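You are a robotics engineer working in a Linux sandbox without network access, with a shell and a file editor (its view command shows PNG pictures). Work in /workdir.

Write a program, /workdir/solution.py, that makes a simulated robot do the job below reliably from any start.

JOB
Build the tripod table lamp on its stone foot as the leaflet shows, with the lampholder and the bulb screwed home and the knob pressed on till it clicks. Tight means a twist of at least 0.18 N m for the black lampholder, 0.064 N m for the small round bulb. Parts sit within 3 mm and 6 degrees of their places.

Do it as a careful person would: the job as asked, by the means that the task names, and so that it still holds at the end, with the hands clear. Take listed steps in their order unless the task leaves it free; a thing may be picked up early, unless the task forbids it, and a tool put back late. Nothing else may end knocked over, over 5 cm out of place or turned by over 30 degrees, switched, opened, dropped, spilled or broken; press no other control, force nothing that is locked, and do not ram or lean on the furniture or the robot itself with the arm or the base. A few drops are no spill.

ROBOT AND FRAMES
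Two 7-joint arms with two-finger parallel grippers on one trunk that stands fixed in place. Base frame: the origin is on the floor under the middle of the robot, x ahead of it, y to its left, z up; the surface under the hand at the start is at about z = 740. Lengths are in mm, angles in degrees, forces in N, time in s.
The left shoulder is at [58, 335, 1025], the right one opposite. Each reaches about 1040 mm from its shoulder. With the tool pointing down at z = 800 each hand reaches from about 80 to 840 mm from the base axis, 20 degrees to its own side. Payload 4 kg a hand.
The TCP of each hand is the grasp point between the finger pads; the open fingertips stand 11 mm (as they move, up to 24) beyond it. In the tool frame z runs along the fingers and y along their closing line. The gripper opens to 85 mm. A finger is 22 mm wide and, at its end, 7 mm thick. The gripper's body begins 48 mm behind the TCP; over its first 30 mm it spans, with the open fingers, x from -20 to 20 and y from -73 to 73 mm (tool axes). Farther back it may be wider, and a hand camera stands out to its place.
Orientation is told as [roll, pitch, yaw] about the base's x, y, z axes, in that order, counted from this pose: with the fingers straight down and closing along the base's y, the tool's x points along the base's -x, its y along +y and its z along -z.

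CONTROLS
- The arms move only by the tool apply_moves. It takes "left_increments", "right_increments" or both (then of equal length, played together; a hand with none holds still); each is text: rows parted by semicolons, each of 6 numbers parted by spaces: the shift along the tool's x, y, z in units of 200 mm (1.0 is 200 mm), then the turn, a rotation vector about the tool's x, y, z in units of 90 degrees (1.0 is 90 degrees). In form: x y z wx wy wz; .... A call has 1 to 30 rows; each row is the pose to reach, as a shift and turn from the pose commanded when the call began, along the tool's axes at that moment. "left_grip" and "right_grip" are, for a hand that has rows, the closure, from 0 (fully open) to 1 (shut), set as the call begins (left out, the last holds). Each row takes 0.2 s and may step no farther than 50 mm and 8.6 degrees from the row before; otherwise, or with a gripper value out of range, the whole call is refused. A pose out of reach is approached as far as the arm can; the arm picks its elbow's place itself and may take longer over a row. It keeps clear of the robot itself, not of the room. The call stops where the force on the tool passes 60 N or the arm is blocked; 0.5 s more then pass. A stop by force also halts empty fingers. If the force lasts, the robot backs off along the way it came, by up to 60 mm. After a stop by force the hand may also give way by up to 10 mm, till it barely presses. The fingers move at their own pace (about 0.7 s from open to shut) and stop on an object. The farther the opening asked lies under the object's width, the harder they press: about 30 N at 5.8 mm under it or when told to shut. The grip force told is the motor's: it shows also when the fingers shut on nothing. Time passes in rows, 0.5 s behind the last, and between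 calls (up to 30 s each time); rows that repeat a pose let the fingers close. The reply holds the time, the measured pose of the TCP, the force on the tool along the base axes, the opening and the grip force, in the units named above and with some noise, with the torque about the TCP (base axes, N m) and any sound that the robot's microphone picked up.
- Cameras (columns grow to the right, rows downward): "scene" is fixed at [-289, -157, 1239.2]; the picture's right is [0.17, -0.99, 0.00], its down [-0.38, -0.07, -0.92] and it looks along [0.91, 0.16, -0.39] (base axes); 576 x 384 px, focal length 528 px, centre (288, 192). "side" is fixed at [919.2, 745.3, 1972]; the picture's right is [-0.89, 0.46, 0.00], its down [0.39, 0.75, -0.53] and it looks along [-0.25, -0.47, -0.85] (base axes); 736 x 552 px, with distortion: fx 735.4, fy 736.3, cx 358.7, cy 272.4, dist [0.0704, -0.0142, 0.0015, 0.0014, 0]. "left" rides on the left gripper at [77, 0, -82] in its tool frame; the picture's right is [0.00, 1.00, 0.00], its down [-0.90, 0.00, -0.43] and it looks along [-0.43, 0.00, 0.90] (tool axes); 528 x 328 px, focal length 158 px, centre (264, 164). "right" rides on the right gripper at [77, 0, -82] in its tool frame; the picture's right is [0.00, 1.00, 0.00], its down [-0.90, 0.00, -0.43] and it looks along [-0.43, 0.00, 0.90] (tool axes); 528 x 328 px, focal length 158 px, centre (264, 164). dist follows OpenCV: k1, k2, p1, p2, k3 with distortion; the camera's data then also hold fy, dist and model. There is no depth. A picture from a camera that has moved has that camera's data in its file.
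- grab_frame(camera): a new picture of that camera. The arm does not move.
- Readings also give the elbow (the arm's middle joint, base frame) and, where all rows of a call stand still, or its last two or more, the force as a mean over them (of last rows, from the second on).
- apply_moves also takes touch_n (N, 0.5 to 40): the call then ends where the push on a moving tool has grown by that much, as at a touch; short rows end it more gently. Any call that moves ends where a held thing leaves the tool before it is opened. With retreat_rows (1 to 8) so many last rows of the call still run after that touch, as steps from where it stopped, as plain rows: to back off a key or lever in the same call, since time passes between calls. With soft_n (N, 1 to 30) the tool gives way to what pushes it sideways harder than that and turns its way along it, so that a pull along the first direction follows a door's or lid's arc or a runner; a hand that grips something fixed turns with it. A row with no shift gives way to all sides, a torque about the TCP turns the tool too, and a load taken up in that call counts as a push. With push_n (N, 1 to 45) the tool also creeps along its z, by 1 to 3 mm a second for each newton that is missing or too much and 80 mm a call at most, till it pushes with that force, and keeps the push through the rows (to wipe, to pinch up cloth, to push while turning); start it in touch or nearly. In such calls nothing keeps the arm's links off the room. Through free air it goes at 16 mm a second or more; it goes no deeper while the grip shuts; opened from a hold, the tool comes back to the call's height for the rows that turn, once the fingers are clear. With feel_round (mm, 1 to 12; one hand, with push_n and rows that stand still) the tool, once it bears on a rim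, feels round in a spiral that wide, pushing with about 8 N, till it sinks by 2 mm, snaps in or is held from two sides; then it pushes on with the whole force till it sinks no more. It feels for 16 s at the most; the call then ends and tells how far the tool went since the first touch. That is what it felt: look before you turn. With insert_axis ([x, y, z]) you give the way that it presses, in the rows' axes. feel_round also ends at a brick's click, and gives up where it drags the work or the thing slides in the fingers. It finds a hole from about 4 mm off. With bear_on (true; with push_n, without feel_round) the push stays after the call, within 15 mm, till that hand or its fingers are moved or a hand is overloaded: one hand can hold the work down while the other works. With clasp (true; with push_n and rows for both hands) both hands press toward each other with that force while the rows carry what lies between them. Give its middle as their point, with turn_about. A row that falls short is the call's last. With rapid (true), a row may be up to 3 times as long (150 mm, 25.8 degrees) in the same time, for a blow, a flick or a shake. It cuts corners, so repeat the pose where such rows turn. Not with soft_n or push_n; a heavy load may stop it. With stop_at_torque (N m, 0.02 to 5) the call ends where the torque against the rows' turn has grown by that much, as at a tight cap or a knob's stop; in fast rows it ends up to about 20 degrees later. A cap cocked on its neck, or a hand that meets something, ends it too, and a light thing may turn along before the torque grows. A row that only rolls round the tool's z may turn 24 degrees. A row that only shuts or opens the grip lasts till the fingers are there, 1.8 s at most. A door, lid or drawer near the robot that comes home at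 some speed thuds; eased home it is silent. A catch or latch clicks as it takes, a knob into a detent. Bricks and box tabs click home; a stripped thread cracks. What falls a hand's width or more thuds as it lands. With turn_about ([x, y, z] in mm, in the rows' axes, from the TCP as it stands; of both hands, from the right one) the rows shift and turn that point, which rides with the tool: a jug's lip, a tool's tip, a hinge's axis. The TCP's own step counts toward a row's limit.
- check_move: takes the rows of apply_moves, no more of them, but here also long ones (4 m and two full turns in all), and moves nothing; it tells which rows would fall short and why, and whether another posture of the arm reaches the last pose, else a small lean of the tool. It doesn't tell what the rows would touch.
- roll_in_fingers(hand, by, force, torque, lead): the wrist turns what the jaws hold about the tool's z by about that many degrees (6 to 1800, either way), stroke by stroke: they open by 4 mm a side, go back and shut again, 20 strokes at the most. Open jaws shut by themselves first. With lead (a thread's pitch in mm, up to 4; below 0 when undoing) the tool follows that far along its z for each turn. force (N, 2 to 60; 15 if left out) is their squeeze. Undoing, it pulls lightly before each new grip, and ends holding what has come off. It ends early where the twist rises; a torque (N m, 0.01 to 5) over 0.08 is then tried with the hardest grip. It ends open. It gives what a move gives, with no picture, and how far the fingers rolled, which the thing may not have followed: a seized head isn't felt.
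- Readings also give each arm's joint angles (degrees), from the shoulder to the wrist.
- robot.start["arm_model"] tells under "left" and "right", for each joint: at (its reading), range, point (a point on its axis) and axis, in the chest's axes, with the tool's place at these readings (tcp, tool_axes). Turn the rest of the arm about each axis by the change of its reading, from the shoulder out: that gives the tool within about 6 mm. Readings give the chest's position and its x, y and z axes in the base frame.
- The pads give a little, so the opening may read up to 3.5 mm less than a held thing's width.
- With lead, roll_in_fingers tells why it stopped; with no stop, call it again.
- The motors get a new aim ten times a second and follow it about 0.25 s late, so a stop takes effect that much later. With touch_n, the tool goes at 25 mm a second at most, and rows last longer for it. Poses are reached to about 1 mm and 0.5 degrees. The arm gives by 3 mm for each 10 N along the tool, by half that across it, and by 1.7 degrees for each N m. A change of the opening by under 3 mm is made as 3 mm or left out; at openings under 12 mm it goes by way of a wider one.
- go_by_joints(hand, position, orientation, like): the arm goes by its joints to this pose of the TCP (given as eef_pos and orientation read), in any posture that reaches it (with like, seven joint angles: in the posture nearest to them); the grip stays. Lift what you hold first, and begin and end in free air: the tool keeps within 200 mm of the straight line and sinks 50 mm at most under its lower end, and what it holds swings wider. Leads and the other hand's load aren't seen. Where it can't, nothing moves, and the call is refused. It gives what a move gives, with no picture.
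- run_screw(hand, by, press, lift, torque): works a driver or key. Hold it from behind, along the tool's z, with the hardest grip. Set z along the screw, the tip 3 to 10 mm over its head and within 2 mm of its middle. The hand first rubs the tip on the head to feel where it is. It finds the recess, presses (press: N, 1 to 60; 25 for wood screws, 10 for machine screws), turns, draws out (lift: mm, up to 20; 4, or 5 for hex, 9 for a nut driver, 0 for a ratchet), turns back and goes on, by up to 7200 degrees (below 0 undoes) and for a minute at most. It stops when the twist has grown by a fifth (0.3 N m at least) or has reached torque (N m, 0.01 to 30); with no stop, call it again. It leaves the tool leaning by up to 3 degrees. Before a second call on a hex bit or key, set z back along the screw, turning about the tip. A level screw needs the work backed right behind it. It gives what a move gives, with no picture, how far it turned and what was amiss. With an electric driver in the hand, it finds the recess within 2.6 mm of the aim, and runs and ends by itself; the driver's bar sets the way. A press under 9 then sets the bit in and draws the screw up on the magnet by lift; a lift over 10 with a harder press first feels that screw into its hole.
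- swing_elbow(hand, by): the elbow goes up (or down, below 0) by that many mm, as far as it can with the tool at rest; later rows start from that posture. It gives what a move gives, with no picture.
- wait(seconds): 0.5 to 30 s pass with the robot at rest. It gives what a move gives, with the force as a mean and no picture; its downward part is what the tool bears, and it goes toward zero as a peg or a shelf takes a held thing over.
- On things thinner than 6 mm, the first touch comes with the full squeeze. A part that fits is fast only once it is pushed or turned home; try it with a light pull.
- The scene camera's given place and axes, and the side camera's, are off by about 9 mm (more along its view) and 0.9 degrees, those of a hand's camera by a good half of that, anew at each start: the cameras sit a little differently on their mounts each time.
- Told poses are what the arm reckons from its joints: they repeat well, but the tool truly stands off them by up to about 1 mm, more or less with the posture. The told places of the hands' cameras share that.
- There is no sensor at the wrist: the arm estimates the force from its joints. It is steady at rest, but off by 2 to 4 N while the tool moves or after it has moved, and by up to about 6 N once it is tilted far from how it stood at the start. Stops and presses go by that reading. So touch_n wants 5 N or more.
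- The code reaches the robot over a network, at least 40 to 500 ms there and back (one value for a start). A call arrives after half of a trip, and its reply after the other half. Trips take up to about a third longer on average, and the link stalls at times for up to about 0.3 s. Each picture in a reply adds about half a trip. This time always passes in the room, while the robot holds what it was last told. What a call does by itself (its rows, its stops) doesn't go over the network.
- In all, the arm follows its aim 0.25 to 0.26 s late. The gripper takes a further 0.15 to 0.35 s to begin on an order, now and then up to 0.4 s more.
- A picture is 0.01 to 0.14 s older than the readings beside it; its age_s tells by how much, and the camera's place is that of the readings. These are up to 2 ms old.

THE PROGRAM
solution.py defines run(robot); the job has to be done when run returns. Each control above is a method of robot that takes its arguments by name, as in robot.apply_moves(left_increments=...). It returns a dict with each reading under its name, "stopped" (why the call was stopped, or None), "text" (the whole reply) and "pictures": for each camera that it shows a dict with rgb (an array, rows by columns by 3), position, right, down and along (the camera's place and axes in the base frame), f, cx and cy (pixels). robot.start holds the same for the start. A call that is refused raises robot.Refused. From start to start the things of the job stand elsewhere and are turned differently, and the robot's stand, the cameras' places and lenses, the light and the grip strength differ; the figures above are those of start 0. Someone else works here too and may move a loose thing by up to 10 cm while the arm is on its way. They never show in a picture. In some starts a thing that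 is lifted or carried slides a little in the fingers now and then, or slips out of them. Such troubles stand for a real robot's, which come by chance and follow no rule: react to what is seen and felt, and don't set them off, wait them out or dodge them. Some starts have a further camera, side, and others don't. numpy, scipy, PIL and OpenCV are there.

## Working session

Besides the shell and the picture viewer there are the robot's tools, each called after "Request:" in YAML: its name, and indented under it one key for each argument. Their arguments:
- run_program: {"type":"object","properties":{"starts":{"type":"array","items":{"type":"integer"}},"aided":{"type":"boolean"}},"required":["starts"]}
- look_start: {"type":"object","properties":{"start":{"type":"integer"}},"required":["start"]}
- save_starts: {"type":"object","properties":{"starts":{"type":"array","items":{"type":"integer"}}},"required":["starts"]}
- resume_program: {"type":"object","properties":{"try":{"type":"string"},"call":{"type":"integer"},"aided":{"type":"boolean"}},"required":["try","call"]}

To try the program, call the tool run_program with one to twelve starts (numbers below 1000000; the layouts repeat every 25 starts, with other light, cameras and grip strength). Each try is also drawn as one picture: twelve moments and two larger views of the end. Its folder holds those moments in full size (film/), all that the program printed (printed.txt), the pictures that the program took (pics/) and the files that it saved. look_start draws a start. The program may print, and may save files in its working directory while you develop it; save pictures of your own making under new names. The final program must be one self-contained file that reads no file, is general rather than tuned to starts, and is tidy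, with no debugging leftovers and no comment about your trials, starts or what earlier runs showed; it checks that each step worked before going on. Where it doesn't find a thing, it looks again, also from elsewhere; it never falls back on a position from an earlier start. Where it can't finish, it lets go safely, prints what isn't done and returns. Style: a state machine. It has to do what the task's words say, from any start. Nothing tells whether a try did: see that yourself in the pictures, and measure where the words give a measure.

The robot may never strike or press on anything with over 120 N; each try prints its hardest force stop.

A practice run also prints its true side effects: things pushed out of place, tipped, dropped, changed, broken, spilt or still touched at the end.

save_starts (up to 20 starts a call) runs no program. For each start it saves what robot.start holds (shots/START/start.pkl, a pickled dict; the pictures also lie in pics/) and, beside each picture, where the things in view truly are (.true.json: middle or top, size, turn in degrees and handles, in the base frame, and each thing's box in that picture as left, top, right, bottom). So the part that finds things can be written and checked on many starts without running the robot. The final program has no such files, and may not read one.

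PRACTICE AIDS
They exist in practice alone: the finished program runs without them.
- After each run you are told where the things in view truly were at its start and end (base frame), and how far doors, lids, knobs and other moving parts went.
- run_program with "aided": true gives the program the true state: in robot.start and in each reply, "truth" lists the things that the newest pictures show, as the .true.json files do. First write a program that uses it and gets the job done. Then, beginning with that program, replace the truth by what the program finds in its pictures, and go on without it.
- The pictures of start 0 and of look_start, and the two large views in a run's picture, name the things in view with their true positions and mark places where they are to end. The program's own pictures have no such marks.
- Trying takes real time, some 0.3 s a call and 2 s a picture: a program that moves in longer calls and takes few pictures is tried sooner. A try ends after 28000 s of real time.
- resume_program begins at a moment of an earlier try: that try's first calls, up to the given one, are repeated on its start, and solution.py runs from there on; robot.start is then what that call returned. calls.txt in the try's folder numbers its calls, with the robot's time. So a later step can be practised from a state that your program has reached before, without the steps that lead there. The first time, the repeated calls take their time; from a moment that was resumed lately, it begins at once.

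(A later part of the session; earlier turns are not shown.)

```bash
cd /workdir && cat src/d_arm.py src/e_scene.py
```

```text
# ---------------------------------------------------------------- arms

WRIST_BACK = 310.0
UPPER_ARM, FOREARM = 420.8, 314.4
WRIST_REACH = (255.0, 730.0)
FULL_OPENING = 85.0


def rows_text(rows):
    return ";".join(" ".join("%.5f" % v for v in row) for row in rows)


class Arm:
    """One arm: keeps its commanded pose and turns tool poses into rows."""

    def __init__(self, robot, side):
        self.robot, self.side, self.reply = robot, side, robot.start
        model = robot.start["arm_model"][side]
        chest = Frame(robot.start["chest position"], np.array(robot.start["chest axes"]).T)
        self.shoulder = chest.out(model["point"][1])
        self.outward = np.sign(self.shoulder[1])
        self.roll_sign = -np.sign(np.dot(model["axis"][6], model["tool_axes"][2]))
        self.aim = self.measured()
        self.clicked = False

    def read(self, key):
        return self.reply[self.side + "_" + key]

    @property
    def tool(self):
        R = Rotation.from_euler("xyz", self.read("orientation"), degrees=True).as_matrix()
        return Frame(self.read("eef_pos"), R @ np.diag([-1.0, 1.0, -1.0]))

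    @property
    def opening(self):
        return float(self.read("opening"))

    @property
    def force(self):
        return np.array(self.read("wrist_force"), float)

    def measured(self):
        tool = self.tool
        rough = self.bearing_to(tool) + self.roll_sign * self.read("joint angles")[6]
        azimuth = rough + wrap(bearing(tool.R[:, 1]) + 90 - rough)
        return Pose(tool.p, azimuth, np.degrees(np.arctan2(tool.R[2, 0], -tool.R[2, 2])))

    def wrist(self, pose):
        return pose.p - pose.R[:, 2] * WRIST_BACK - self.shoulder

    def bearing_to(self, pose):
        return bearing(self.wrist(pose))

    def twist(self, pose):
        """How far the hand is rolled from the middle of its range at this pose."""
        return wrap(pose.azimuth - self.bearing_to(pose))

    def unwound(self, pose):
        """The same pose, its azimuth counted the way round that the wrist can roll."""
        return Pose(pose.p, self.bearing_to(pose) + self.twist(pose), pose.tilt)

    def ease(self, pose):
        """How far inside its reach and its joints' ranges the arm is at this pose, in about mm."""
        wrist = self.wrist(pose)
        span = norm(wrist)
        corner = np.arccos(np.clip((span ** 2 + FOREARM ** 2 - UPPER_ARM ** 2) / (2 * span * FOREARM), -1, 1))
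        slope = np.arcsin(wrist[2] / span) - corner
        forearm = heading(bearing(wrist)) * np.cos(slope) + UP * np.sin(slope)
        x, y, z = pose.R.T
        hinge = np.cross(z, forearm)
        bend = np.degrees(np.arccos(np.clip(forearm @ z, -1, 1)))
        bend_down = np.degrees(np.arctan2(hinge @ heading(bearing(wrist) - 90), forearm @ z))
        roll, way = np.degrees(np.arctan2(hinge @ x, hinge @ y)), bearing(wrist) * self.outward
        return min(WRIST_REACH[1] - span, span - WRIST_REACH[0], 3 * (114 - bend), 3 * (bend_down - 5),
                   2 * (158 - max(abs(roll), abs(self.twist(pose)))), norm(wrist[:2]) - 130,
                   3 * (115 - way), 3 * (68 + way), wrist[1] * self.outward + 620)

    def polar(self, pose):
        """A pose told by its wrist's bearing and distance, the TCP's height, the twist and the tilt."""
        return np.array([self.bearing_to(pose), norm(self.wrist(pose)[:2]), pose.p[2], pose.azimuth - self.bearing_to(pose), pose.tilt])

    def from_polar(self, polar, least=0.0):
        """The pose told that way; rolled back, and drawn in or out, as far as it takes to be in reach."""
        way, distance, z, twist, tilt = polar
        azimuth = way + np.clip(twist, -150, 150)
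        back = tool_axes(azimuth, tilt)[:, 2] * WRIST_BACK
        rise = z - back[2] - self.shoulder[2]
        limits = np.sqrt(np.maximum((np.array(WRIST_REACH) + (least + 1, -least - 1)) ** 2 - rise ** 2, 0))
        for change in (*sorted(range(-240, 240, 8), key=abs), 0):
            pose = Pose(self.shoulder + heading(way) * (np.clip(distance, *limits) + change) + back, azimuth, tilt).at_height(z)
            if self.ease(pose) >= least:
                break
        return pose

    def within_reach(self, pose, least=0.0):
        return pose if self.ease(pose) >= least else self.from_polar(self.polar(pose), least)

    def poses_along(self, waypoints, step, turn_step):
        poses, last = [], self.aim
        for pose in waypoints:
            swing = np.hypot(pose.azimuth - last.azimuth, pose.tilt - last.tilt)
            count = int(max(1, np.ceil(norm(pose.p - last.p) / step), np.ceil(swing / turn_step)))
            poses += [last.toward(pose, (i + 1) / count) for i in range(count)]
            last = pose
        return poses

    def rows_to(self, poses):
        rows, last = [], np.zeros(3)
        for pose in poses:
            short = turn_of(self.aim.R.T @ pose.R)
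            last = min((short, short - 360 * unit(short)), key=lambda way: norm(way - last))
            rows.append(np.r_[self.aim.into(pose.p) / 200, last / 90])
        return rows_text(rows)

    def play(self, poses, opening=None, **options):
        """One call of apply_moves; returns why it stopped, or None."""
        options[self.side + "_increments"] = self.rows_to(poses)
        if opening is not None:
            options[self.side + "_grip"] = float(np.clip(1 - opening / FULL_OPENING, 0, 1))
        self.reply = self.robot.apply_moves(**options)
        stopped = self.reply["stopped"]
        if not stopped:
            self.aim = poses[-1]
        elif "row's line" in stopped:
            line = poses[-1].p - self.aim.p
            self.aim = self.aim.toward(poses[-1], (self.tool.p - self.aim.p) @ line / max(line @ line, 1e-6))
        else:
            self.aim = self.measured()
        self.clicked |= any(sound in self.reply["text"] for sound in ("snap", "click"))
        return stopped

    def follow(self, waypoints, step=45.0, turn_step=8.2, opening=None, **options):
        """Goes through the waypoints; returns why it stopped, or None."""
        poses = self.poses_along(waypoints, step, turn_step)
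        for i in range(0, len(poses), 30):
            stopped = self.play(poses[i:i + 30], opening, **options)
            if stopped:
                return stopped
            if norm(self.aim.p - self.tool.p) > 8:
                return "fell short"
        return None

    def set_opening(self, opening):
        self.play([self.aim], opening)

    def rest(self, seconds=0.5):
        self.reply = self.robot.wait(seconds=seconds)

    def go_by_joints(self, pose, like):
        """In free air: goes to a pose, in the posture nearest to these joint angles."""
        angles = Rotation.from_matrix(pose.R @ np.diag([-1.0, 1.0, -1.0])).as_euler("xyz", degrees=True)
        try:
            self.reply = self.robot.go_by_joints(hand=self.side, position=pose.p.tolist(), orientation=angles.tolist(), like=list(like))
        except self.robot.Refused:
            log("go_by_joints refused")  #dbg
            return False
        self.aim = self.measured() if self.reply["stopped"] else self.unwound(pose)
        return not self.reply["stopped"]

    def reset_aim(self):
        """Makes the pose that is measured the one that is commanded."""
        self.aim = self.measured()
        self.go_by_joints(self.aim, self.read("joint angles"))


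# ---------------------------------------------------------------- the scene

CELL = 4.0
MAP_CORNER, MAP_SIZE = np.array([-400.0, -1200.0]), np.array([480, 600])
TRAVEL_MARGIN = 12.0
TRAVEL_FLOOR = TABLE_Z + ROD_TOP + 30


class Scene:
    """The things on the table. A rider stands in a tray or on the foot, and goes where that goes."""

    def __init__(self):
        self.things, self.riders = {}, {}
        self.unseen_top = TABLE_Z + SHAPES["leaflet"].height

    def __getitem__(self, name):
        return self.things[name]

    def copy(self):
        scene = copy.copy(self)
        scene.things, scene.riders = {name: thing.at(thing.frame) for name, thing in self.things.items()}, dict(self.riders)
        return scene

    def place(self, name, frame):
        """The thing stands by itself at this frame."""
        self.riders.pop(name, None)
        self.things.setdefault(name, Thing(name, frame)).frame = frame
        for rider, (base, slot) in self.riders.items():
            if base == name:
                self.things[rider].frame = frame * slot

    def seat(self, name, base, slot):
        self.place(name, self.things[base].frame * slot)
        self.riders[name] = (base, slot)

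    def remove(self, name):
        self.riders.pop(name, None)
        return self.things.pop(name)

    def base_of(self, name):
        return self.riders[name][0] if name in self.riders else name

    def slots(self, base):
        return {name: slot for name, (other, slot) in self.riders.items() if other == base}

    def group(self, name):
        """The thing together with what stands in or on it, as one."""
        return joined(name, self.things[name].frame, self.slots(name))

    def groups(self, without=()):
        return [self.group(name) for name in self.things if name not in self.riders and name not in without]

    def standing(self, without=()):
        return [thing for name, thing in self.things.items() if name not in without]

    def cloud(self, without=()):
        return np.vstack([np.zeros((0, 3))] + [thing.cloud for thing in self.standing(without)])


def joined(base, frame, slots):
    pieces = [(SHAPES[name.split()[0]], slot, 0.5) for name, slot in slots.items()]
    pieces.insert(len(pieces) if base in TRAYS else 0, (SHAPES[base.split()[0]], Frame(), 1.0))
    shape = Shape(SHAPES[base.split()[0]].radius, max(piece.height + slot.p[2] for piece, slot, _ in pieces))
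    for piece in pieces:
        shape.include(*piece)
    return Thing(base, frame, shape, slots)


class Heights:
    """The tops of all things as a map, grown by a margin."""

    def __init__(self, cloud, floor=TABLE_Z, margin=TRAVEL_MARGIN):
        tops = np.full(MAP_SIZE, floor, np.float32)
        np.maximum.at(tops, self.cells(cloud), cloud[:, 2])
        size = 2 * int(np.ceil(margin / CELL)) + 1
        self.tops = cv2.dilate(tops, cv2.getStructuringElement(cv2.MORPH_ELLIPSE, (size, size))) + margin
        self.margin = margin

    def free(self, places):
        """Those of these places that lie on top, with nothing on them."""
        return places[np.abs(self.tops[self.cells(places)] - self.margin - places[:, 2]) < 2]

    @staticmethod
    def cells(points):
        return tuple(((points[:, :2] - MAP_CORNER) / CELL).astype(int).clip(0, MAP_SIZE - 1).T)

    def lift(self, pose, skin):
        """How much higher the hand and its load must be to pass over everything."""
        points = pose.out(skin)
        return float((self.tops[self.cells(points)] - points[:, 2]).max())

    def above(self, pose, skin):
        return pose.shifted(UP * max(0.0, self.lift(pose, skin)))


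def clearance(pose, opening, cloud, cap=15.0):
    """The gap between the hand and the nearest of these points."""
    local = pose.into(cloud)
    local = local[(np.abs(local[:, 0] - 24) < 84 + cap) & (np.abs(local[:, 1]) < 75 + cap) & (local[:, 2] < 25 + cap)]
    gap = cap
    for solid in hand_solids(opening):
        low, high = solid.corners.min(axis=0) - cap, solid.corners.max(axis=0) + cap
        near = local[np.all((local > low) & (local < high), axis=1)]
        if len(near):
            gap = min(gap, float(solid.distance(near).min()))
    return gap


def routes(arm, start, goal, skin):
    """Ways from one pose to another, as (rise, crossing, descent, whether it is a roomy one); the roomier ones first."""
    a, b = arm.polar(start), arm.polar(goal)
    extent = max(norm(goal.p - start.p), 3 * abs(b[3] - a[3]), 5 * abs(b[4] - a[4]), 10 * abs(b[0] - a[0]))
    if extent < 130:
        yield [], [start.toward(goal, share) for share in np.linspace(0, 1, int(extent / 12) + 2)[1:]], [], True
    level = max(a[2], b[2])
    floor = max(level, TRAVEL_FLOOR - min(((pose.out(skin) - pose.p)[:, 2].min() for pose in (start, goal))))
    high, low = list(floor + np.arange(0, 200, 30)), list(np.arange(floor - 30, level - 1, -30))
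    plain, bowed = ((0, 0), (0, 1)), ((-70, 0), (70, 0), (-150, 0))
    for heights, shapes in ((high, plain), (high, bowed), (low, plain + bowed)):
        for z, (bow, upright) in itertools.product(heights, shapes):
            shares = np.linspace(0, 1, int((extent + 3 * abs(bow)) / 12) + 2)
            way = a + (b - a) * shares[:, None]
            way[:, 1] += bow * np.sin(np.pi * shares)
            way[:, 2] = z
            way[:, 4] *= 1 - upright * np.sin(np.pi * shares)
            crossing = [arm.from_polar(polar) for polar in way]
            rise = [arm.from_polar(np.r_[a[:2], h, a[3:]]) for h in np.arange(z, a[2] + 3, -14)[::-1]]
            descent = [arm.from_polar(np.r_[b[:2], h, b[3:]]) for h in np.arange(z - 14, b[2] + 3, -14)]
            yield rise, crossing[1:], descent + [goal], heights is high and not bow


def find_route(arm, start, goal, skin, heights):
    """The first way that is in reach and clear of everything, or None."""
    least = min(0.0, arm.ease(start), arm.ease(goal)) - 3
    for route in routes(arm, start, goal, skin):
        if all(arm.ease(pose) >= least and heights.lift(pose, skin) < 2 for stretch in route[:3] for pose in stretch):
            return route
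    return None
```

```bash
cd /workdir && cat src/f_hands.py
```

```text
# ---------------------------------------------------------------- parts and grips

TILTS = {25: 0, 15: 2, 35: 3, 0: 6, 45: 8, 55: 14, -15: 16}
ROUND = np.arange(0, 360, 15)
HOLDER_SEAT = 160.4
HOLDER_TOP = HOLDER_SEAT + 34


class Part:
    """How a part is held and where it goes.

    It is `width` wide in the fingers, whose lowest corner is `low` above its underside and which bear
    `bearing_at` above that. The levels are those of its underside above the table: it passes over the
    lamp at `top`, meets its mate at `mouth`, comes to `rest`, and after screwing or pressing is at `seat`.
    """

    def __init__(self, width, low, bearing_at, top, mouth, rest, seat=None, spins=ROUND, tilts=TILTS, slack=16.0):
        self.width, self.low, self.bearing_at = width, low, bearing_at
        self.top, self.mouth, self.rest, self.seat = top, mouth, rest, seat or rest
        self.spins, self.tilts, self.wide = spins, tilts, min(FULL_OPENING, width + slack)

    def grips(self):
        """The ways to hold it, as (cost, the tool in the part's frame)."""
        for tilt, cost in self.tilts.items():
            side, t = (1 if tilt >= 0 else -1), np.radians(abs(tilt))
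            ahead = (PAD_HALF - 0.1 * abs(tilt) - self.bearing_at * np.sin(t)) / np.cos(t)
            R = tool_axes(0, tilt)
            grip = Frame(np.array([-side * ahead, 0, self.low]) - R @ (-side * PAD_HALF, 0, finger_tip(self.width)), R)
            for half_turn in (0, 180)[:1 if self.spins is ROUND else 2]:
                yield cost, standing(0, 0, 0, half_turn) * grip

    def paths(self, scene):
        """The ways onto the foot, as frames of the part on the foot: from its seat up to where it comes in."""
        return [[standing(0, 0, z) for z in (self.seat, self.top + 14)]]


class Knob(Part):
    def paths(self, scene):
        return [[standing(SHAFT_OUT, 0, z) for z in (self.seat, self.top + 25)]]


class Leg(Part):
    def grips(self):
        for lean, cost in ((15, 0), (7, 1), (25, 1), (0, 3), (35, 5), (-10, 8), (-20, 12)):
            for x, z, extra in ((-26, 84, 0), (-31, 93, 2), (-35, 103, 5)):
                for azimuth, tilt, blind in ((0, -lean, 0), (180, lean, 3)):
                    R = tool_axes(azimuth, tilt)
                    yield cost + extra + blind, Frame(np.array([x, 0, z]) - R[:, 2] * (finger_tip(self.width) - 11), R)

    def paths(self, scene):
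        taken = [slot.yaw for name, slot in scene.slots("foot").items() if name in RACK_SLOTS]
        return [[standing(0, 0, 0, angle) * standing(SOCKET_OUT + x, 0, z) for x, z in ((0, self.seat), (0, self.top + 10), (16, self.top + 22))]
                for angle in SOCKET_ANGLES if all(abs(wrap(angle - other)) > 30 for other in taken)]


LEG = Leg(10, 0, 0, FOOT_TOP, FOOT_TOP, FOOT_TOP - SOCKET_DEPTH, spins=(0,), slack=10)
FOOT = Part(8, 135, 12, 0, 0, 0, slack=22)
PARTS = {
    "knob": Knob(22, 4, 7, SHAFT_TOP, SHAFT_TOP, 24.5, 23, tilts={15: 0, 25: 2, 35: 6}),
    "leg 1": LEG,
    "leg 2": LEG,
    "leg 3": LEG,
    "collar": Part(41, 2.5, 8, ROD_TOP, ROD_TOP - 12, 109.6),
    "bead": Part(26, 2.5, 6, ROD_TOP, ROD_TOP, 125.6),
    "sleeve": Part(15, 3, 8, ROD_TOP, ROD_TOP, 141.5),
    "cup": Part(62, 2, 6, ROD_TOP, ROD_TOP, 157.5),
    "holder": Part(26, 17, 9, ROD_TOP, ROD_TOP, 166.2, HOLDER_SEAT, tilts={0: 0}),
    "cover": Part(33, 15, 10, HOLDER_TOP, HOLDER_TOP, HOLDER_SEAT),
    "bulb": Part(39, 36, 11, HOLDER_TOP, HOLDER_TOP, 186.3, 177, tilts={0: 0}),
    "tube": Part(56, 66, 14, 244, ROD_TOP, HOLDER_SEAT, slack=22),
    "shade": Part(62, 83, 10, 253, 169.5, 162, spins=(0, 120, 240), slack=18),
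}
THREADS = {"holder": (1.25, 0.34), "bulb": (2.8, 0.125)}  # lead in mm, tightening torque in N m


def levelled(frame, pivot=(0, 0, 0)):
    """The nearest pose with a level closing line that leaves this point of the tool where it is."""
    pose = Pose(frame.p, bearing(frame.R[:, 1]) + 90, np.degrees(np.arctan2(frame.R[2, 0], -frame.R[2, 2])))
    return pose.shifted(frame.out(pivot) - pose.out(pivot))


def merit(arm, frames, opening, cloud, beat=-1e3):
    """How good a row of tool poses is for this arm, or None if it won't do or can't beat a given merit."""
    poses = [levelled(frame) for frame in frames]
    ease = min(arm.ease(pose) for pose in poses)
    worth = -14 * np.exp(-max(ease, 0) / 18) - abs(arm.twist(poses[0])) / 60
    if ease < 0 or worth < beat:
        return None
    room = clearance(poses[0], opening, cloud)
    for a, b in zip(poses, poses[1:]):
        steps = int(norm(b.p - a.p) / 14) + 1
        for i in range(steps):
            if room < 0.5:
                return None
            room = min(room, clearance(a.shifted((b.p - a.p) * (i + 1) / steps), opening, cloud))
    return None if room < 0.5 else worth - 20 * np.exp(-room / 3)


def best_path(arm, paths, grip, opening, cloud):
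    """Of these paths of a part, the best for the arm that holds it with this grip: (merit, path), or None."""
    best = None
    for path in sorted(paths, key=lambda path: abs(arm.twist(levelled(path[0] * grip)))):
        worth = merit(arm, [frame * grip for frame in path], opening, cloud, best[0] if best else -1e3)
        if worth is not None and (not best or worth > best[0]):
            best = (worth, path)
    return best


class Plan:
    """Who takes a part and how: the grip, the part's turn where it is taken, and its path on the foot."""

    def __init__(self, worth, hand, grip, spin, path):
        self.worth, self.hand, self.grip, self.spin, self.path = worth, hand, grip, spin, path


def plan_put(scene, name, hand, grip):
    part, foot = PARTS[name], scene["foot"].frame
    paths = [[foot * spun(frame, spin) for frame in path] for path in part.paths(scene) for spin in part.spins]
    best = best_path(hand, paths, grip, part.wide, scene.cloud([name]))
    return best and (best[0], [foot.inverse() * frame for frame in best[1]])


def plan_part(scene, name, hands):
    """The best way to take a part and put it on the foot, or None."""
    thing, part, cloud = scene[name], PARTS[name], scene.cloud([name])
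    lifts = [[spun(thing.frame, spin).shifted(UP * z) for z in (0, 35)] for spin in part.spins]
    best = None
    for (cost, grip), hand in itertools.product(sorted(part.grips(), key=lambda way: way[0]), hands):
        cost += 0 if hand.mount.fitted else 3
        take = (not best or -cost - 1 > best.worth) and best_path(hand, lifts, grip, part.wide, cloud)
        put = take and (not best or take[0] - cost - 0.5 > best.worth) and plan_put(scene, name, hand, grip)
        if put and (not best or take[0] + put[0] - cost > best.worth):
            best = Plan(take[0] + put[0] - cost, hand, grip, take[1][0].yaw - thing.frame.yaw, put[1])
    return best


def plan_shift(scene, site, hands):
    """The best way to carry the bare foot by its rod to a site, or None."""
    foot, cloud = scene["foot"].frame, scene.cloud(["foot"])
    low = cloud[cloud[:, 2] < TABLE_Z + 130, :2]
    least = min(FOOT_ROOM, np.linalg.norm(low - foot.p[:2], axis=1).min() - 1)
    if min(np.linalg.norm(low - place[:2], axis=1).min() for place in between(foot.p, site.p, 6, 0)) < least:
        return None
    paths = [[spun(frame, spin) for frame in (foot, foot.shifted(UP * 30), site.shifted(UP * 30), site)] for spin in ROUND]
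    ways = [(best_path(hand, paths, grip, FOOT.wide, cloud), cost, hand, grip) for cost, grip in FOOT.grips() for hand in hands]
    plans = [Plan(way[0] - cost, hand, grip, way[1][0].yaw - foot.yaw, way[1]) for way, cost, hand, grip in ways if way]
    return max(plans, key=lambda plan: plan.worth, default=None)


def rehearse(scene, site, hands, beat):
    """The merit of the hardest step with the foot at this site, or None if it does not beat the one given."""
    scene, worst = scene.copy(), 0.0
    scene.place("foot", site)
    for index, name in enumerate(["bulb"] + list(PARTS)):
        plan = plan_part(scene, name, hands)
        if not plan or plan.worth <= beat:
            return None
        worst = min(worst, plan.worth)
        if index:
            scene.seat(name, "foot", plan.path[0])
    return worst


FOOT_ROOM = 82.0
GOOD_ENOUGH = -17.0


def choose_site(scene, hands):
    """Where to build: where the foot stands if all can be reached there, else as near to that as will do."""
    foot = scene["foot"].frame
    middle = bearing(np.mean([hand.shoulder for hand in hands], axis=0) - foot.p)
    shifts = [(0, 0)] + list(itertools.product((15, 30, 45, 60, 75, 90, 105), middle + np.array([0, 25, -25, 50, -50, 80, -80])))
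    sites = [(shift / 9 + abs(spin) / 10 + 3 * bool(shift or spin), spun(foot, spin).shifted(heading(way) * shift))
             for shift, way in shifts for spin in (0, 25, -25, 55)]
    best = (-60.0, None)
    for cost, site in sorted(sites, key=lambda entry: entry[0]):
        if best[0] + cost > GOOD_ENOUGH:
            break
        worst = rehearse(scene, site, hands, best[0] + cost + 0.5)
        if worst is not None and (not cost or plan_shift(scene, site, hands)):
            best = (worst - cost, site)
            log("site", cost, site.p - foot.p, site.yaw - foot.yaw, worst)  #dbg
    return best[1]


PARKING_Z = 1140.0
PLAIN_POSTURE = (-50, 20, 0, 80, 0, 80, 0)


def thinned(start, poses, step, turn_step):
    """Leaves out the poses that rows of this length can skip."""
    kept, last = [], start
    for pose, following in zip(poses, poses[1:]):
        if norm(following.p - last.p) > step or np.hypot(following.azimuth - last.azimuth, following.tilt - last.tilt) > turn_step:
            kept.append(pose)
            last = pose
    return kept + poses[-1:]


class Hand(Arm):
    """An arm with its camera and what it holds. The hold is the load's frame in the tool's."""

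    def __init__(self, robot, side):
        super().__init__(robot, side)
        self.mount = Mount()
        self.load = self.hold = self.first_hold = self.first_seen = None
        self.held_at = 0.0

    @property
    def skin(self):
        points = hand_skin(self.opening)
        return np.vstack([points, self.hold.out(self.load.shape.cloud)]) if self.load else points

    @property
    def carried(self):
        """Where the load is, by the arm's readings."""
        return self.tool * self.hold

    @property
    def level(self):
        return self.carried.p[2] - TABLE_Z

    def look(self):
        self.rest()
        picture = self.robot.grab_frame(camera=self.side)["pictures"][self.side]
        keep(self, picture)  #dbg
        return View(picture, self.mount, self.tool, self.opening, self.load and self.load.at(self.carried))

    def pose_for(self, frame):
        """The tool pose that puts the load at this frame."""
        return self.near(levelled(frame * self.hold.inverse(), self.hold.p))

    def near(self, pose):
        return Pose(pose.p, self.aim.azimuth + wrap(pose.azimuth - self.aim.azimuth), pose.tilt)

    def parked(self):
        return self.from_polar((50 * self.outward, 430, PARKING_Z, 0, 0))

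    def straighten(self):
        """Goes up and, by its joints, to its parking place with the elbow on top; tells whether it did."""
        self.follow([self.aim.at_height(max(self.aim.p[2], PARKING_Z))], step=25)
        return self.tool.p[2] > PARKING_Z - 50 and self.go_by_joints(self.parked(), PLAIN_POSTURE)

    def aloft(self, pose):
        """The pose raised till the hand and its load are above all the loose things."""
        return pose.shifted(UP * max(0.0, TRAVEL_FLOOR - pose.out(self.skin)[:, 2].min()))

    def follow(self, waypoints, **options):
        stopped = super().follow(waypoints, **options)
        self.mind_load()
        return stopped

    def mind_load(self):
        if self.load and self.opening < self.held_at - 4:
            raise Dropped("the %s has slipped out of the fingers" % self.load.name)

    def move(self, *waypoints, **options):
        self.sweep([self.near(pose) for pose in waypoints], **options)

    def sweep(self, waypoints, **options):
        stopped = self.follow(waypoints, **options)
        if stopped:
            raise Trouble("the %s hand was stopped: %s" % (self.side, stopped))

    def lower(self, pose, force=7.0, step=1.5):
        """Goes toward a pose till it touches something; tells whether it did."""
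        return bool(self.follow([self.near(pose)], step=step, touch_n=force))

    def rise(self, by, step=10.0):
        """Goes straight up, as far as the arm reaches."""
        top = next((up for up in np.arange(by, 0, -3.0) if self.ease(self.aim.shifted(UP * up)) > -3), 0.0)
        self.move(self.aim.shifted(UP * top), step=step)

    def grasp(self, thing, width):
        """Shuts the fingers on a thing, and notes how the camera sees it there."""
        self.set_opening(0)
        self.rest()
        if not width - 3.5 < self.opening < width + 2:
            raise Trouble("the fingers are %.1f mm apart on the %s" % (self.opening, thing.name))
        hold = self.tool.inverse() * thing.frame
        self.load, self.held_at = thing, self.opening
        self.hold = self.first_hold = Frame(hold.p * (1, 0, 1), hold.R)
        self.first_seen = self.hold_in(self.look(), self.hold)
        log("grasp", thing.name, "op", self.opening, "y", hold.p[1], "seen", self.first_seen[0].p - self.hold.p, turn_of(self.first_seen[0].R @ self.hold.R.T), self.first_seen[1])  #dbg

    def release(self, opening):
        self.load = None
        self.set_opening(opening)

    def hold_in(self, view, guess):
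        """The hold near a guess that a picture shows, and how well it shows it."""
        load = self.load.at(view.tool * guess)
        fit([view], {load: (2, 0.3, 2, 0.2, 3, 0)}, (4, 3, 2, 1.5), axes=view.tool.R, pivot=guess.into(np.zeros(3)))
        return view.tool.inverse() * load.frame, support([view], load)[0]

    def track_load(self, view):
        """Takes account of any slide of the load in the fingers."""
        self.mind_load()
        first, first_share = self.first_seen
        seen, share = self.hold_in(view, self.hold * self.first_hold.inverse() * first)
        hold = seen * first.inverse() * self.first_hold
        log("track", self.load.name, hold.p - self.first_hold.p, turn_of(hold.R @ self.first_hold.R.T), "share %.2f/%.2f op %.1f" % (share, first_share, self.opening - self.held_at))  #dbg
        if norm(hold.p - self.hold.p) > 1.5 or norm(turn_of(hold.R @ self.hold.R.T)) > 2.5:
            log("SLID")  #dbg
            pass  #dbg
```

```bash
cd /workdir && cat src/g_bench.py src/h_fitting.py
```

```text
# ---------------------------------------------------------------- getting about and finding things

# Where to look for the foot: the hand, and the bearing and distance from its shoulder.
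OVERVIEWS = ((0, -25, 600), (0, 15, 480), (1, 20, 600), (1, -20, 520), (0, 55, 480), (1, 50, 480))
# What is looked for, and how: the spacing of the places and the turns that are tried, and the least match of colours and edges.
SEARCHES = {"foot": (8, (0,), 1.1), "leaflet": (10, range(0, 360, 5), 1.3), "shade": (6, (0,), 1.0),
            "board": (6, range(0, 360, 8), 0.85), "rack": (6, range(0, 360, 8), 1.25),
            "tube": (4, (0,), 1.2), "cup": (5, (0,), 1.2), "collar": (5, (0,), 1.25)}
KIT_SPREAD, MOVE_SPREAD = 480, 150
CONFIRMED = 0.55


class Moved(Trouble):
    """A thing is not where it was last seen."""

    def __init__(self, name):
        super().__init__("the %s is not where it was" % name)
        self.name = name


def freedom(name, turning=30.0):
    return 30, 30, 0, 0, 0, turning if name in ("foot", "leaflet", "shade", *TRAYS) else 0


class Bench:
    """The two hands and the scene they work in."""

    def __init__(self, robot):
        self.robot, self.scene = robot, Scene()
        self.hands = [Hand(robot, "left"), Hand(robot, "right")]
        self.busy, self.doubts = list(self.hands), []

    def nearest(self, point):
        return min(self.hands, key=lambda hand: norm(hand.shoulder - point))

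    def cross(self, hand, goal):
        """Goes over everything to the lowest free place above the goal."""
        heights, skin = Heights(self.scene.cloud(), self.scene.unseen_top), hand.skin
        start, end = hand.aim, hand.unwound(goal)
        for _ in range(3):
            start, end = (hand.within_reach(heights.above(pose, skin)) for pose in (start, end))
        route = find_route(hand, start, end, skin, heights)
        if route is None:
            raise Trouble("the %s hand has no free way" % hand.side)
        rise, crossing, descent, roomy = route
        for stretch, step in (([start] + rise, 20), (crossing, 45 if roomy else 20), (descent, 20)):
            if stretch and (len(stretch) > 1 or norm(stretch[0].p - hand.aim.p) > 1):
                sinking = stretch[-1].p[2] < min(hand.aim.p[2], hand.aloft(stretch[-1]).p[2]) - 10
                guard = {"touch_n": 15} if sinking else {}
                hand.sweep(thinned(hand.aim, stretch, step, step / 5.5), step=step, turn_step=step / 5.5, **guard)

    def park(self, hand):
        self.cross(hand, hand.parked())
        hand.go_by_joints(hand.aim, PLAIN_POSTURE)

    def travel(self, hand, goal):
        for other in self.busy:
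            if other is not hand:
                self.park(other)
        self.busy = [hand]
        self.cross(hand, goal)

    def approach(self, hand, goal):
        self.travel(hand, goal)
        if norm(goal.p - hand.aim.p) > 1:
            hand.move(goal, step=8, touch_n=10)

    def look_at(self, hand, point, twist, height, tilt=25):
        """A picture from this height above a point of the table, or from as near to that as is free and in reach."""
        azimuth = bearing(point - hand.shoulder) + twist
        eye = np.array([point[0], point[1], TABLE_Z + height])
        pose = Pose(eye - tool_axes(azimuth, tilt) @ CAMERA_MOUNT.p, azimuth, tilt)
        self.travel(hand, hand.within_reach(hand.unwound(pose), 8))
        return hand.look()

    def look_round(self, hand, point, height=430):
        views = [self.look_at(hand, point, twist, height) for twist in (-75, 0, 75)]
        if not hand.mount.known:
            seat_camera(views)
        return views

    def find(self, name, views, centre, half):
        """Looks for a thing in these pictures, round a place; tells whether they show it."""
        scene = self.scene
        thing = scene.group(name) if name in scene.things else joined(name, Frame(), TRAYS.get(name, {}))
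        others, with_legs = scene.standing(thing.members), name == "foot" and thing.members & set(RACK_SLOTS)
        spacing, turns, least = (6, range(-56, 57, 8), 1.0) if with_legs else SEARCHES.get(name, (3, (0,), 1.3))
        small = name in BOARD_SLOTS
        places = np.vstack([area(centre, half, spacing, TABLE_Z + z) for z in (0, BOARD_TOP)[:1 + small]])
        places = Heights(scene.cloud(thing.members), margin=5).free(places)
        found = []
        for frame in scan(views, thing.shape, places, yaws(thing.frame.yaw + np.array(turns)), 8 if small else 3):
            candidate = thing.at(frame)
            if name in MARKS and not with_legs:
                fit(views, {candidate: ON_TABLE}, (4, 3), others)
                turn_by_marks(views, candidate, *MARKS[name])
            fit(views, {candidate: freedom(name)}, (4, 3, 2), others)
            colours = likeness(views, thing.shape, candidate.frame.p[None], candidate.frame.R)[0]
            found.append((colours + support(views, candidate, others, 1.5)[0], candidate.frame))
        quality, frame = max(found, key=lambda entry: entry[0])
        log("find", name, frame.p, frame.yaw, np.array([q for q, _ in found]))  #dbg
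        if quality > least:
            fresh = name not in scene.things
            scene.place(name, frame)
            if frame.p[2] > TABLE_Z + 2:
                scene.seat(name, "board", scene["board"].frame.inverse() * frame)
            for rider, slot in TRAYS.get(name, {}).items() if fresh else ():
                scene.seat(rider, name, slot)
        return quality > least

    def find_foot(self):
        """Finds the foot; gives the hand that has looked at it and its pictures."""
        for index, way, distance in OVERVIEWS:
            spot = self.hands[index].shoulder + heading(way) * distance
            views = [self.look_at(self.hands[index], spot, 0, 445)]
            guess = scan(views, SHAPES["foot"], area(spot, 450, 8, TABLE_Z), [EYE], 1)[0].p
            log("overview", guess, likeness(views, SHAPES["foot"], guess[None]))  #dbg
            if likeness(views, SHAPES["foot"], guess[None])[0] > 0.45:
                hand = self.nearest(guess)
                views = self.look_round(hand, guess)
                if self.find("foot", views, guess, MOVE_SPREAD):
                    return hand, views
        raise Trouble("the foot is nowhere to be seen")

    def survey(self):
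        """Finds all things of the job."""
        self.busy = [hand for hand in self.busy if not hand.straighten()]
        hand, views = self.find_foot()
        centre, seen = self.scene["foot"].frame.p, list(views)
        spots = [centre + heading(bearing(centre) + way) * 260 for way in (90, 180, -90, 0)]
        while True:
            missing = [name for name in SEARCHES if name not in self.scene.things and not self.find(name, seen, centre, KIT_SPREAD)]
            if not missing:
                break
            if not spots:
                raise Trouble("not to be seen: the " + ", the ".join(missing))
            seen = views + self.look_round(self.nearest(spots[0]), spots.pop(0), 400)
        self.scene.unseen_top = TABLE_Z
        views = self.calibrate(hand, views)
        for twist in (60, -60, 120, -120):
            views.append(self.look_at(hand, self.scene["foot"].frame.p, twist, 260))
            self.confirm(views[-1:], "foot", 5)
            if turn_by_shaft(views[6:], self.scene["foot"]):
                return
        raise Trouble("the knob's shaft is not to be seen")

    def calibrate(self, hand, views=None):
        """Fits the camera's mount to pictures of the things from far and near; gives these pictures."""
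        scene = self.scene
        hand.set_opening(FULL_OPENING)
        views = views or self.look_round(hand, scene["foot"].frame.p, 400)
        views += [self.look_at(hand, scene["board"].frame.p, twist, 200, 10) for twist in (70, -70, 0)]
        views.append(self.look_at(hand, scene["foot"].frame.p, 0, 260))
        seat_camera(views)
        groups = scene.groups(["leaflet"])
        for reaches in ((4, 3, 2), (2, 1.5, 1.5)):
            fit(views, {group: freedom(group.name) for group in groups}, reaches, scene.standing(), mounts=[hand.mount])
        for group in groups:
            log("cal", group.name, group.frame.p, group.frame.yaw, *support(views, group, scene.standing()))  #dbg
            if support(views, group, scene.standing())[0] > CONFIRMED:
                scene.place(group.name, group.frame)
        log("mount", hand.side, hand.mount.offset)  #dbg
        hand.mount.fitted = True
        return views

    def search(self, hand, name):
        """Looks for a thing that is no longer where it was: from above that place, then from round about."""
        centre, height = self.scene[name].frame.p, 260 if name in BOARD_SLOTS else 380
        for shift in [0 * UP] + [heading(way) * 130 for way in (0, 120, 240)]:
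            if self.find(name, self.look_round(hand, centre + shift, height), centre, MOVE_SPREAD + norm(shift)):
                return
        raise Trouble("the %s is nowhere to be seen" % name)

    def confirm(self, views, name, turning=2.0):
        """Fits a thing, and what it stands with, to these pictures. The newest of them must show it."""
        scene = self.scene
        group, others = scene.group(scene.base_of(name)), scene.standing()
        before = group.frame
        fit(views, {group: freedom(group.name, turning)}, (4, 3, 2, 1.5), others)
        share, count = support(views[-1:], group, others)
        log("confirm", group.name, group.frame.p - before.p, wrap(group.frame.yaw - before.yaw), share, count)  #dbg
        if share < CONFIRMED and count >= 15:
            raise Moved(group.name)
        scene.place(group.name, group.frame)
        if name != group.name:
            thing, play = scene[name].at(scene[name].frame), 0.3 if name in RACK_SLOTS else 2.0
            fit(views, {thing: (play, play, 0, 0, 0, 0)}, (2, 1.5, 1.5), others)
            share, count = support(views[-1:], thing, others)
            log("confirm", name, thing.frame.p - scene[name].frame.p, share, count)  #dbg
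            if share < 0.35 and count >= 10:
                raise Moved(name)
            scene.seat(name, group.name, group.frame.inverse() * thing.frame)

    def mind_neighbours(self, view, name):
        """Checks that the things round this one are still where they were."""
        scene = self.scene
        singles = [scene[rider] for rider in scene.slots("board")]
        for thing in scene.groups(["leaflet"]) + singles:
            if norm(thing.frame.p - scene[name].frame.p) < 300 and self.doubts.count(thing.name) < 3:
                share, count = support([view], thing, scene.standing(), 2.0)
                if share < 0.35 and count >= 15:
                    log("neighbour", thing.name, share, count)  #dbg
                    self.doubts.append(thing.name)
                    raise Moved(thing.name)


# ---------------------------------------------------------------- fitting the parts

KNOB_HEIGHT = 16.0
TIGHT = "the twist at the wrist rose"


def spiral(rings, pitch=0.95):
    """Offsets to try round an aim, the nearest first and from side to side."""
    offsets = [0 * UP]
    for ring in range(1, rings + 1):
        ways = [60 * (sixth + (step + ring / 2) / ring) for step in range(ring) for sixth in (0, 3, 1, 4, 2, 5)]
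        offsets += [heading(way) * pitch * ring for way in ways]
    return offsets


class Fitter(Bench):
    """Takes the parts and puts them together."""

    def take(self, name, part, plan):
        hand = plan.hand

        def grasp():
            return levelled(spun(self.scene[name].frame, plan.spin) * plan.grip)
        hand.set_opening(part.wide)
        self.travel(hand, hand.aloft(grasp()))
        views = [hand.look()]
        self.confirm(views, name)
        self.mind_neighbours(views[0], name)
        self.approach(hand, grasp().shifted(UP * 25))
        views.append(hand.look())
        self.confirm(views, name)
        hand.move(grasp().shifted(UP * 20))
        hand.move(grasp(), step=4, touch_n=8)
        hand.grasp(self.scene[name].at(spun(self.scene[name].frame, plan.spin)), part.width)
        self.scene.remove(name)

    def shift_foot(self, plan):
        """Carries the bare foot to its site, just clear of the table."""
        hand, site = plan.hand, plan.path[-1]
        self.take("foot", FOOT, plan)
        hand.rise(10, step=3)
        hand.move(hand.pose_for(site.shifted(UP * 10)), step=8, turn_step=3)
        hand.lower(hand.pose_for(site.shifted(-UP * 2)), force=12, step=1)
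        self.scene.place("foot", standing(*hand.carried.p[:2], TABLE_Z, hand.carried.yaw - plan.spin))
        self.let_go(hand, FOOT.wide)
        self.confirm([self.look_at(hand, site.p, twist, 300) for twist in (-50, 50)], "foot", 10)

    def let_go(self, hand, opening, rise=45):
        hand.release(opening)
        hand.rise(rise)

    def aim(self, plan):
        """Brings the part over its place, and takes a fresh bearing on the lamp."""
        hand = plan.hand

        def hover():
            return hand.pose_for(self.scene["foot"].frame * plan.path[-1])
        self.travel(hand, hand.aloft(hover().shifted(-heading(hover().azimuth) * 60)))
        views = [hand.look()]
        hand.track_load(views[-1])
        self.confirm(views, "foot")
        self.mind_neighbours(views[0], "foot")
        self.approach(hand, hover())
        views.append(hand.look())
        hand.track_load(views[-1])
        self.confirm(views, "foot")

    def probe(self, hand, mouth, depth):
        """Comes down on the mouth, free of the arm's own small errors, and goes on till it touches; gives the level then."""
        bias = 0 * UP
        for above in (10, 6, 3):
            goal = mouth.shifted(UP * above)
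            hand.move(hand.pose_for(goal).shifted(bias), step=3)
            bias = bias + goal.p - hand.carried.p
        for down, step in ((min(depth, 7), 1.0), (depth - 9, 3.0), (depth, 1.5)):
            goal = hand.pose_for(mouth.shifted(bias - UP * down))
            if goal.p[2] < hand.aim.p[2] - 0.5 and hand.lower(goal, step=step):
                break
        return hand.level

    def insert(self, name, plan, rings):
        """Feels the part into its place, trying round the aim where it meets a rim."""
        hand, part, foot = plan.hand, PARTS[name], self.scene["foot"].frame
        seat = foot * plan.path[0]
        mouth = seat.shifted(UP * (part.mouth - part.seat))
        hand.move(*[hand.pose_for(foot * frame) for frame in plan.path[:0:-1]])
        hand.move(hand.pose_for(mouth.shifted(UP * 14)), step=5, touch_n=7)
        deep_enough = part.rest + 2.5
        if part.mouth - part.rest < 6:
            rim = self.probe(hand, mouth.shifted(heading(hand.aim.azimuth) * 4.5), 6)
            log("rim", rim)  #dbg
            deep_enough = (rim + rim - part.mouth + part.rest) / 2
            hand.rise(8, step=3)
        for offset in spiral(rings):
            level = self.probe(hand, mouth.shifted(offset), part.mouth - part.rest + 5)
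            log("try", name, offset[:2], "level %.1f" % level, "off", mouth.into(hand.carried.p)[:2], "F", hand.force)  #dbg
            if level < deep_enough:
                return
            hand.move(hand.aim.shifted(UP * (part.mouth + 12 - level)), step=4)
        raise Trouble("the %s does not go in" % name)

    def leave(self, name, plan):
        """Lets go of a part that is in its place, and draws the hand clear."""
        hand, part = plan.hand, PARTS[name]
        self.scene.seat(name, "foot", plan.path[0])
        if part is LEG:
            hand.release(17)
            out = self.scene[name].frame.R[:, 0]
            hand.move(hand.aim.shifted(out * 4 + UP * 12), hand.aim.shifted(out * 10 + UP * 45), step=8)
        else:
            self.let_go(hand, part.wide, 30)

    def press_knob(self, hand):
        """Presses the knob with the edge of the shut fingers till it clicks."""
        hand.set_opening(0)
        edge = hand.aim.R @ (2 - PAD_HALF, 0, finger_tip(0))
        on_top = Pose(self.scene["knob"].frame.p + UP * KNOB_HEIGHT - edge, hand.aim.azimuth, hand.aim.tilt)
        for step in (1.5, 3.0, 4.5):
            hand.move(on_top.shifted(UP * 14), on_top.shifted(UP * 5), step=5)
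            hand.lower(on_top.shifted(-UP * 25), force=38, step=step)
            note(hand, "pressed")  #dbg
            hand.move(on_top.shifted(UP * 25), step=8)
            if hand.clicked:
                return
        raise Trouble("the knob does not click")

    def screw(self, name, plan):
        """Turns a part that sits on its thread till it is tight."""
        hand, part, (lead, torque) = plan.hand, PARTS[name], THREADS[name]
        expected, rolled = 360 * (part.rest - part.seat) / lead, 0.0
        self.scene.seat(name, "foot", plan.path[0])
        hand.load, tight = None, False
        while not tight and rolled < 2 * expected:
            hand.reply = self.robot.roll_in_fingers(hand=hand.side, by=720, force=20, torque=torque, lead=lead)
            rolled += max(1.0, float(re.search(r"fingers rolled: (-?[\d.]+)", hand.reply["text"]).group(1)))
            tight = TIGHT in (hand.reply["stopped"] or "")
            log("rolled", rolled, hand.reply["stopped"], hand.tool.p)  #dbg
        hand.aim = hand.measured()
        self.let_go(hand, max(part.wide, hand.opening))
        hand.reset_aim()
        if not tight or rolled < 0.5 * expected:
            raise Trouble("the %s has not been screwed home" % name)

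    def check(self, name, hand):
        """Looks whether the part stands in its place on the lamp."""
        scene = self.scene
        self.travel(hand, hand.aloft(hand.aim))
        views = [hand.look()]
        self.confirm(views, "foot", 6 if name in THREADS else 2)
        thing = scene[name].at(scene[name].frame)
        fit(views, {thing: (1, 1, 3, 2, 2, 2)}, (3, 2, 1.5), scene.standing())
        share, count = support(views, thing, scene.standing())
        off = scene[name].frame.inverse() * thing.frame
        log("check", name, off.p, turn_of(off.R), share, count)  #dbg
```

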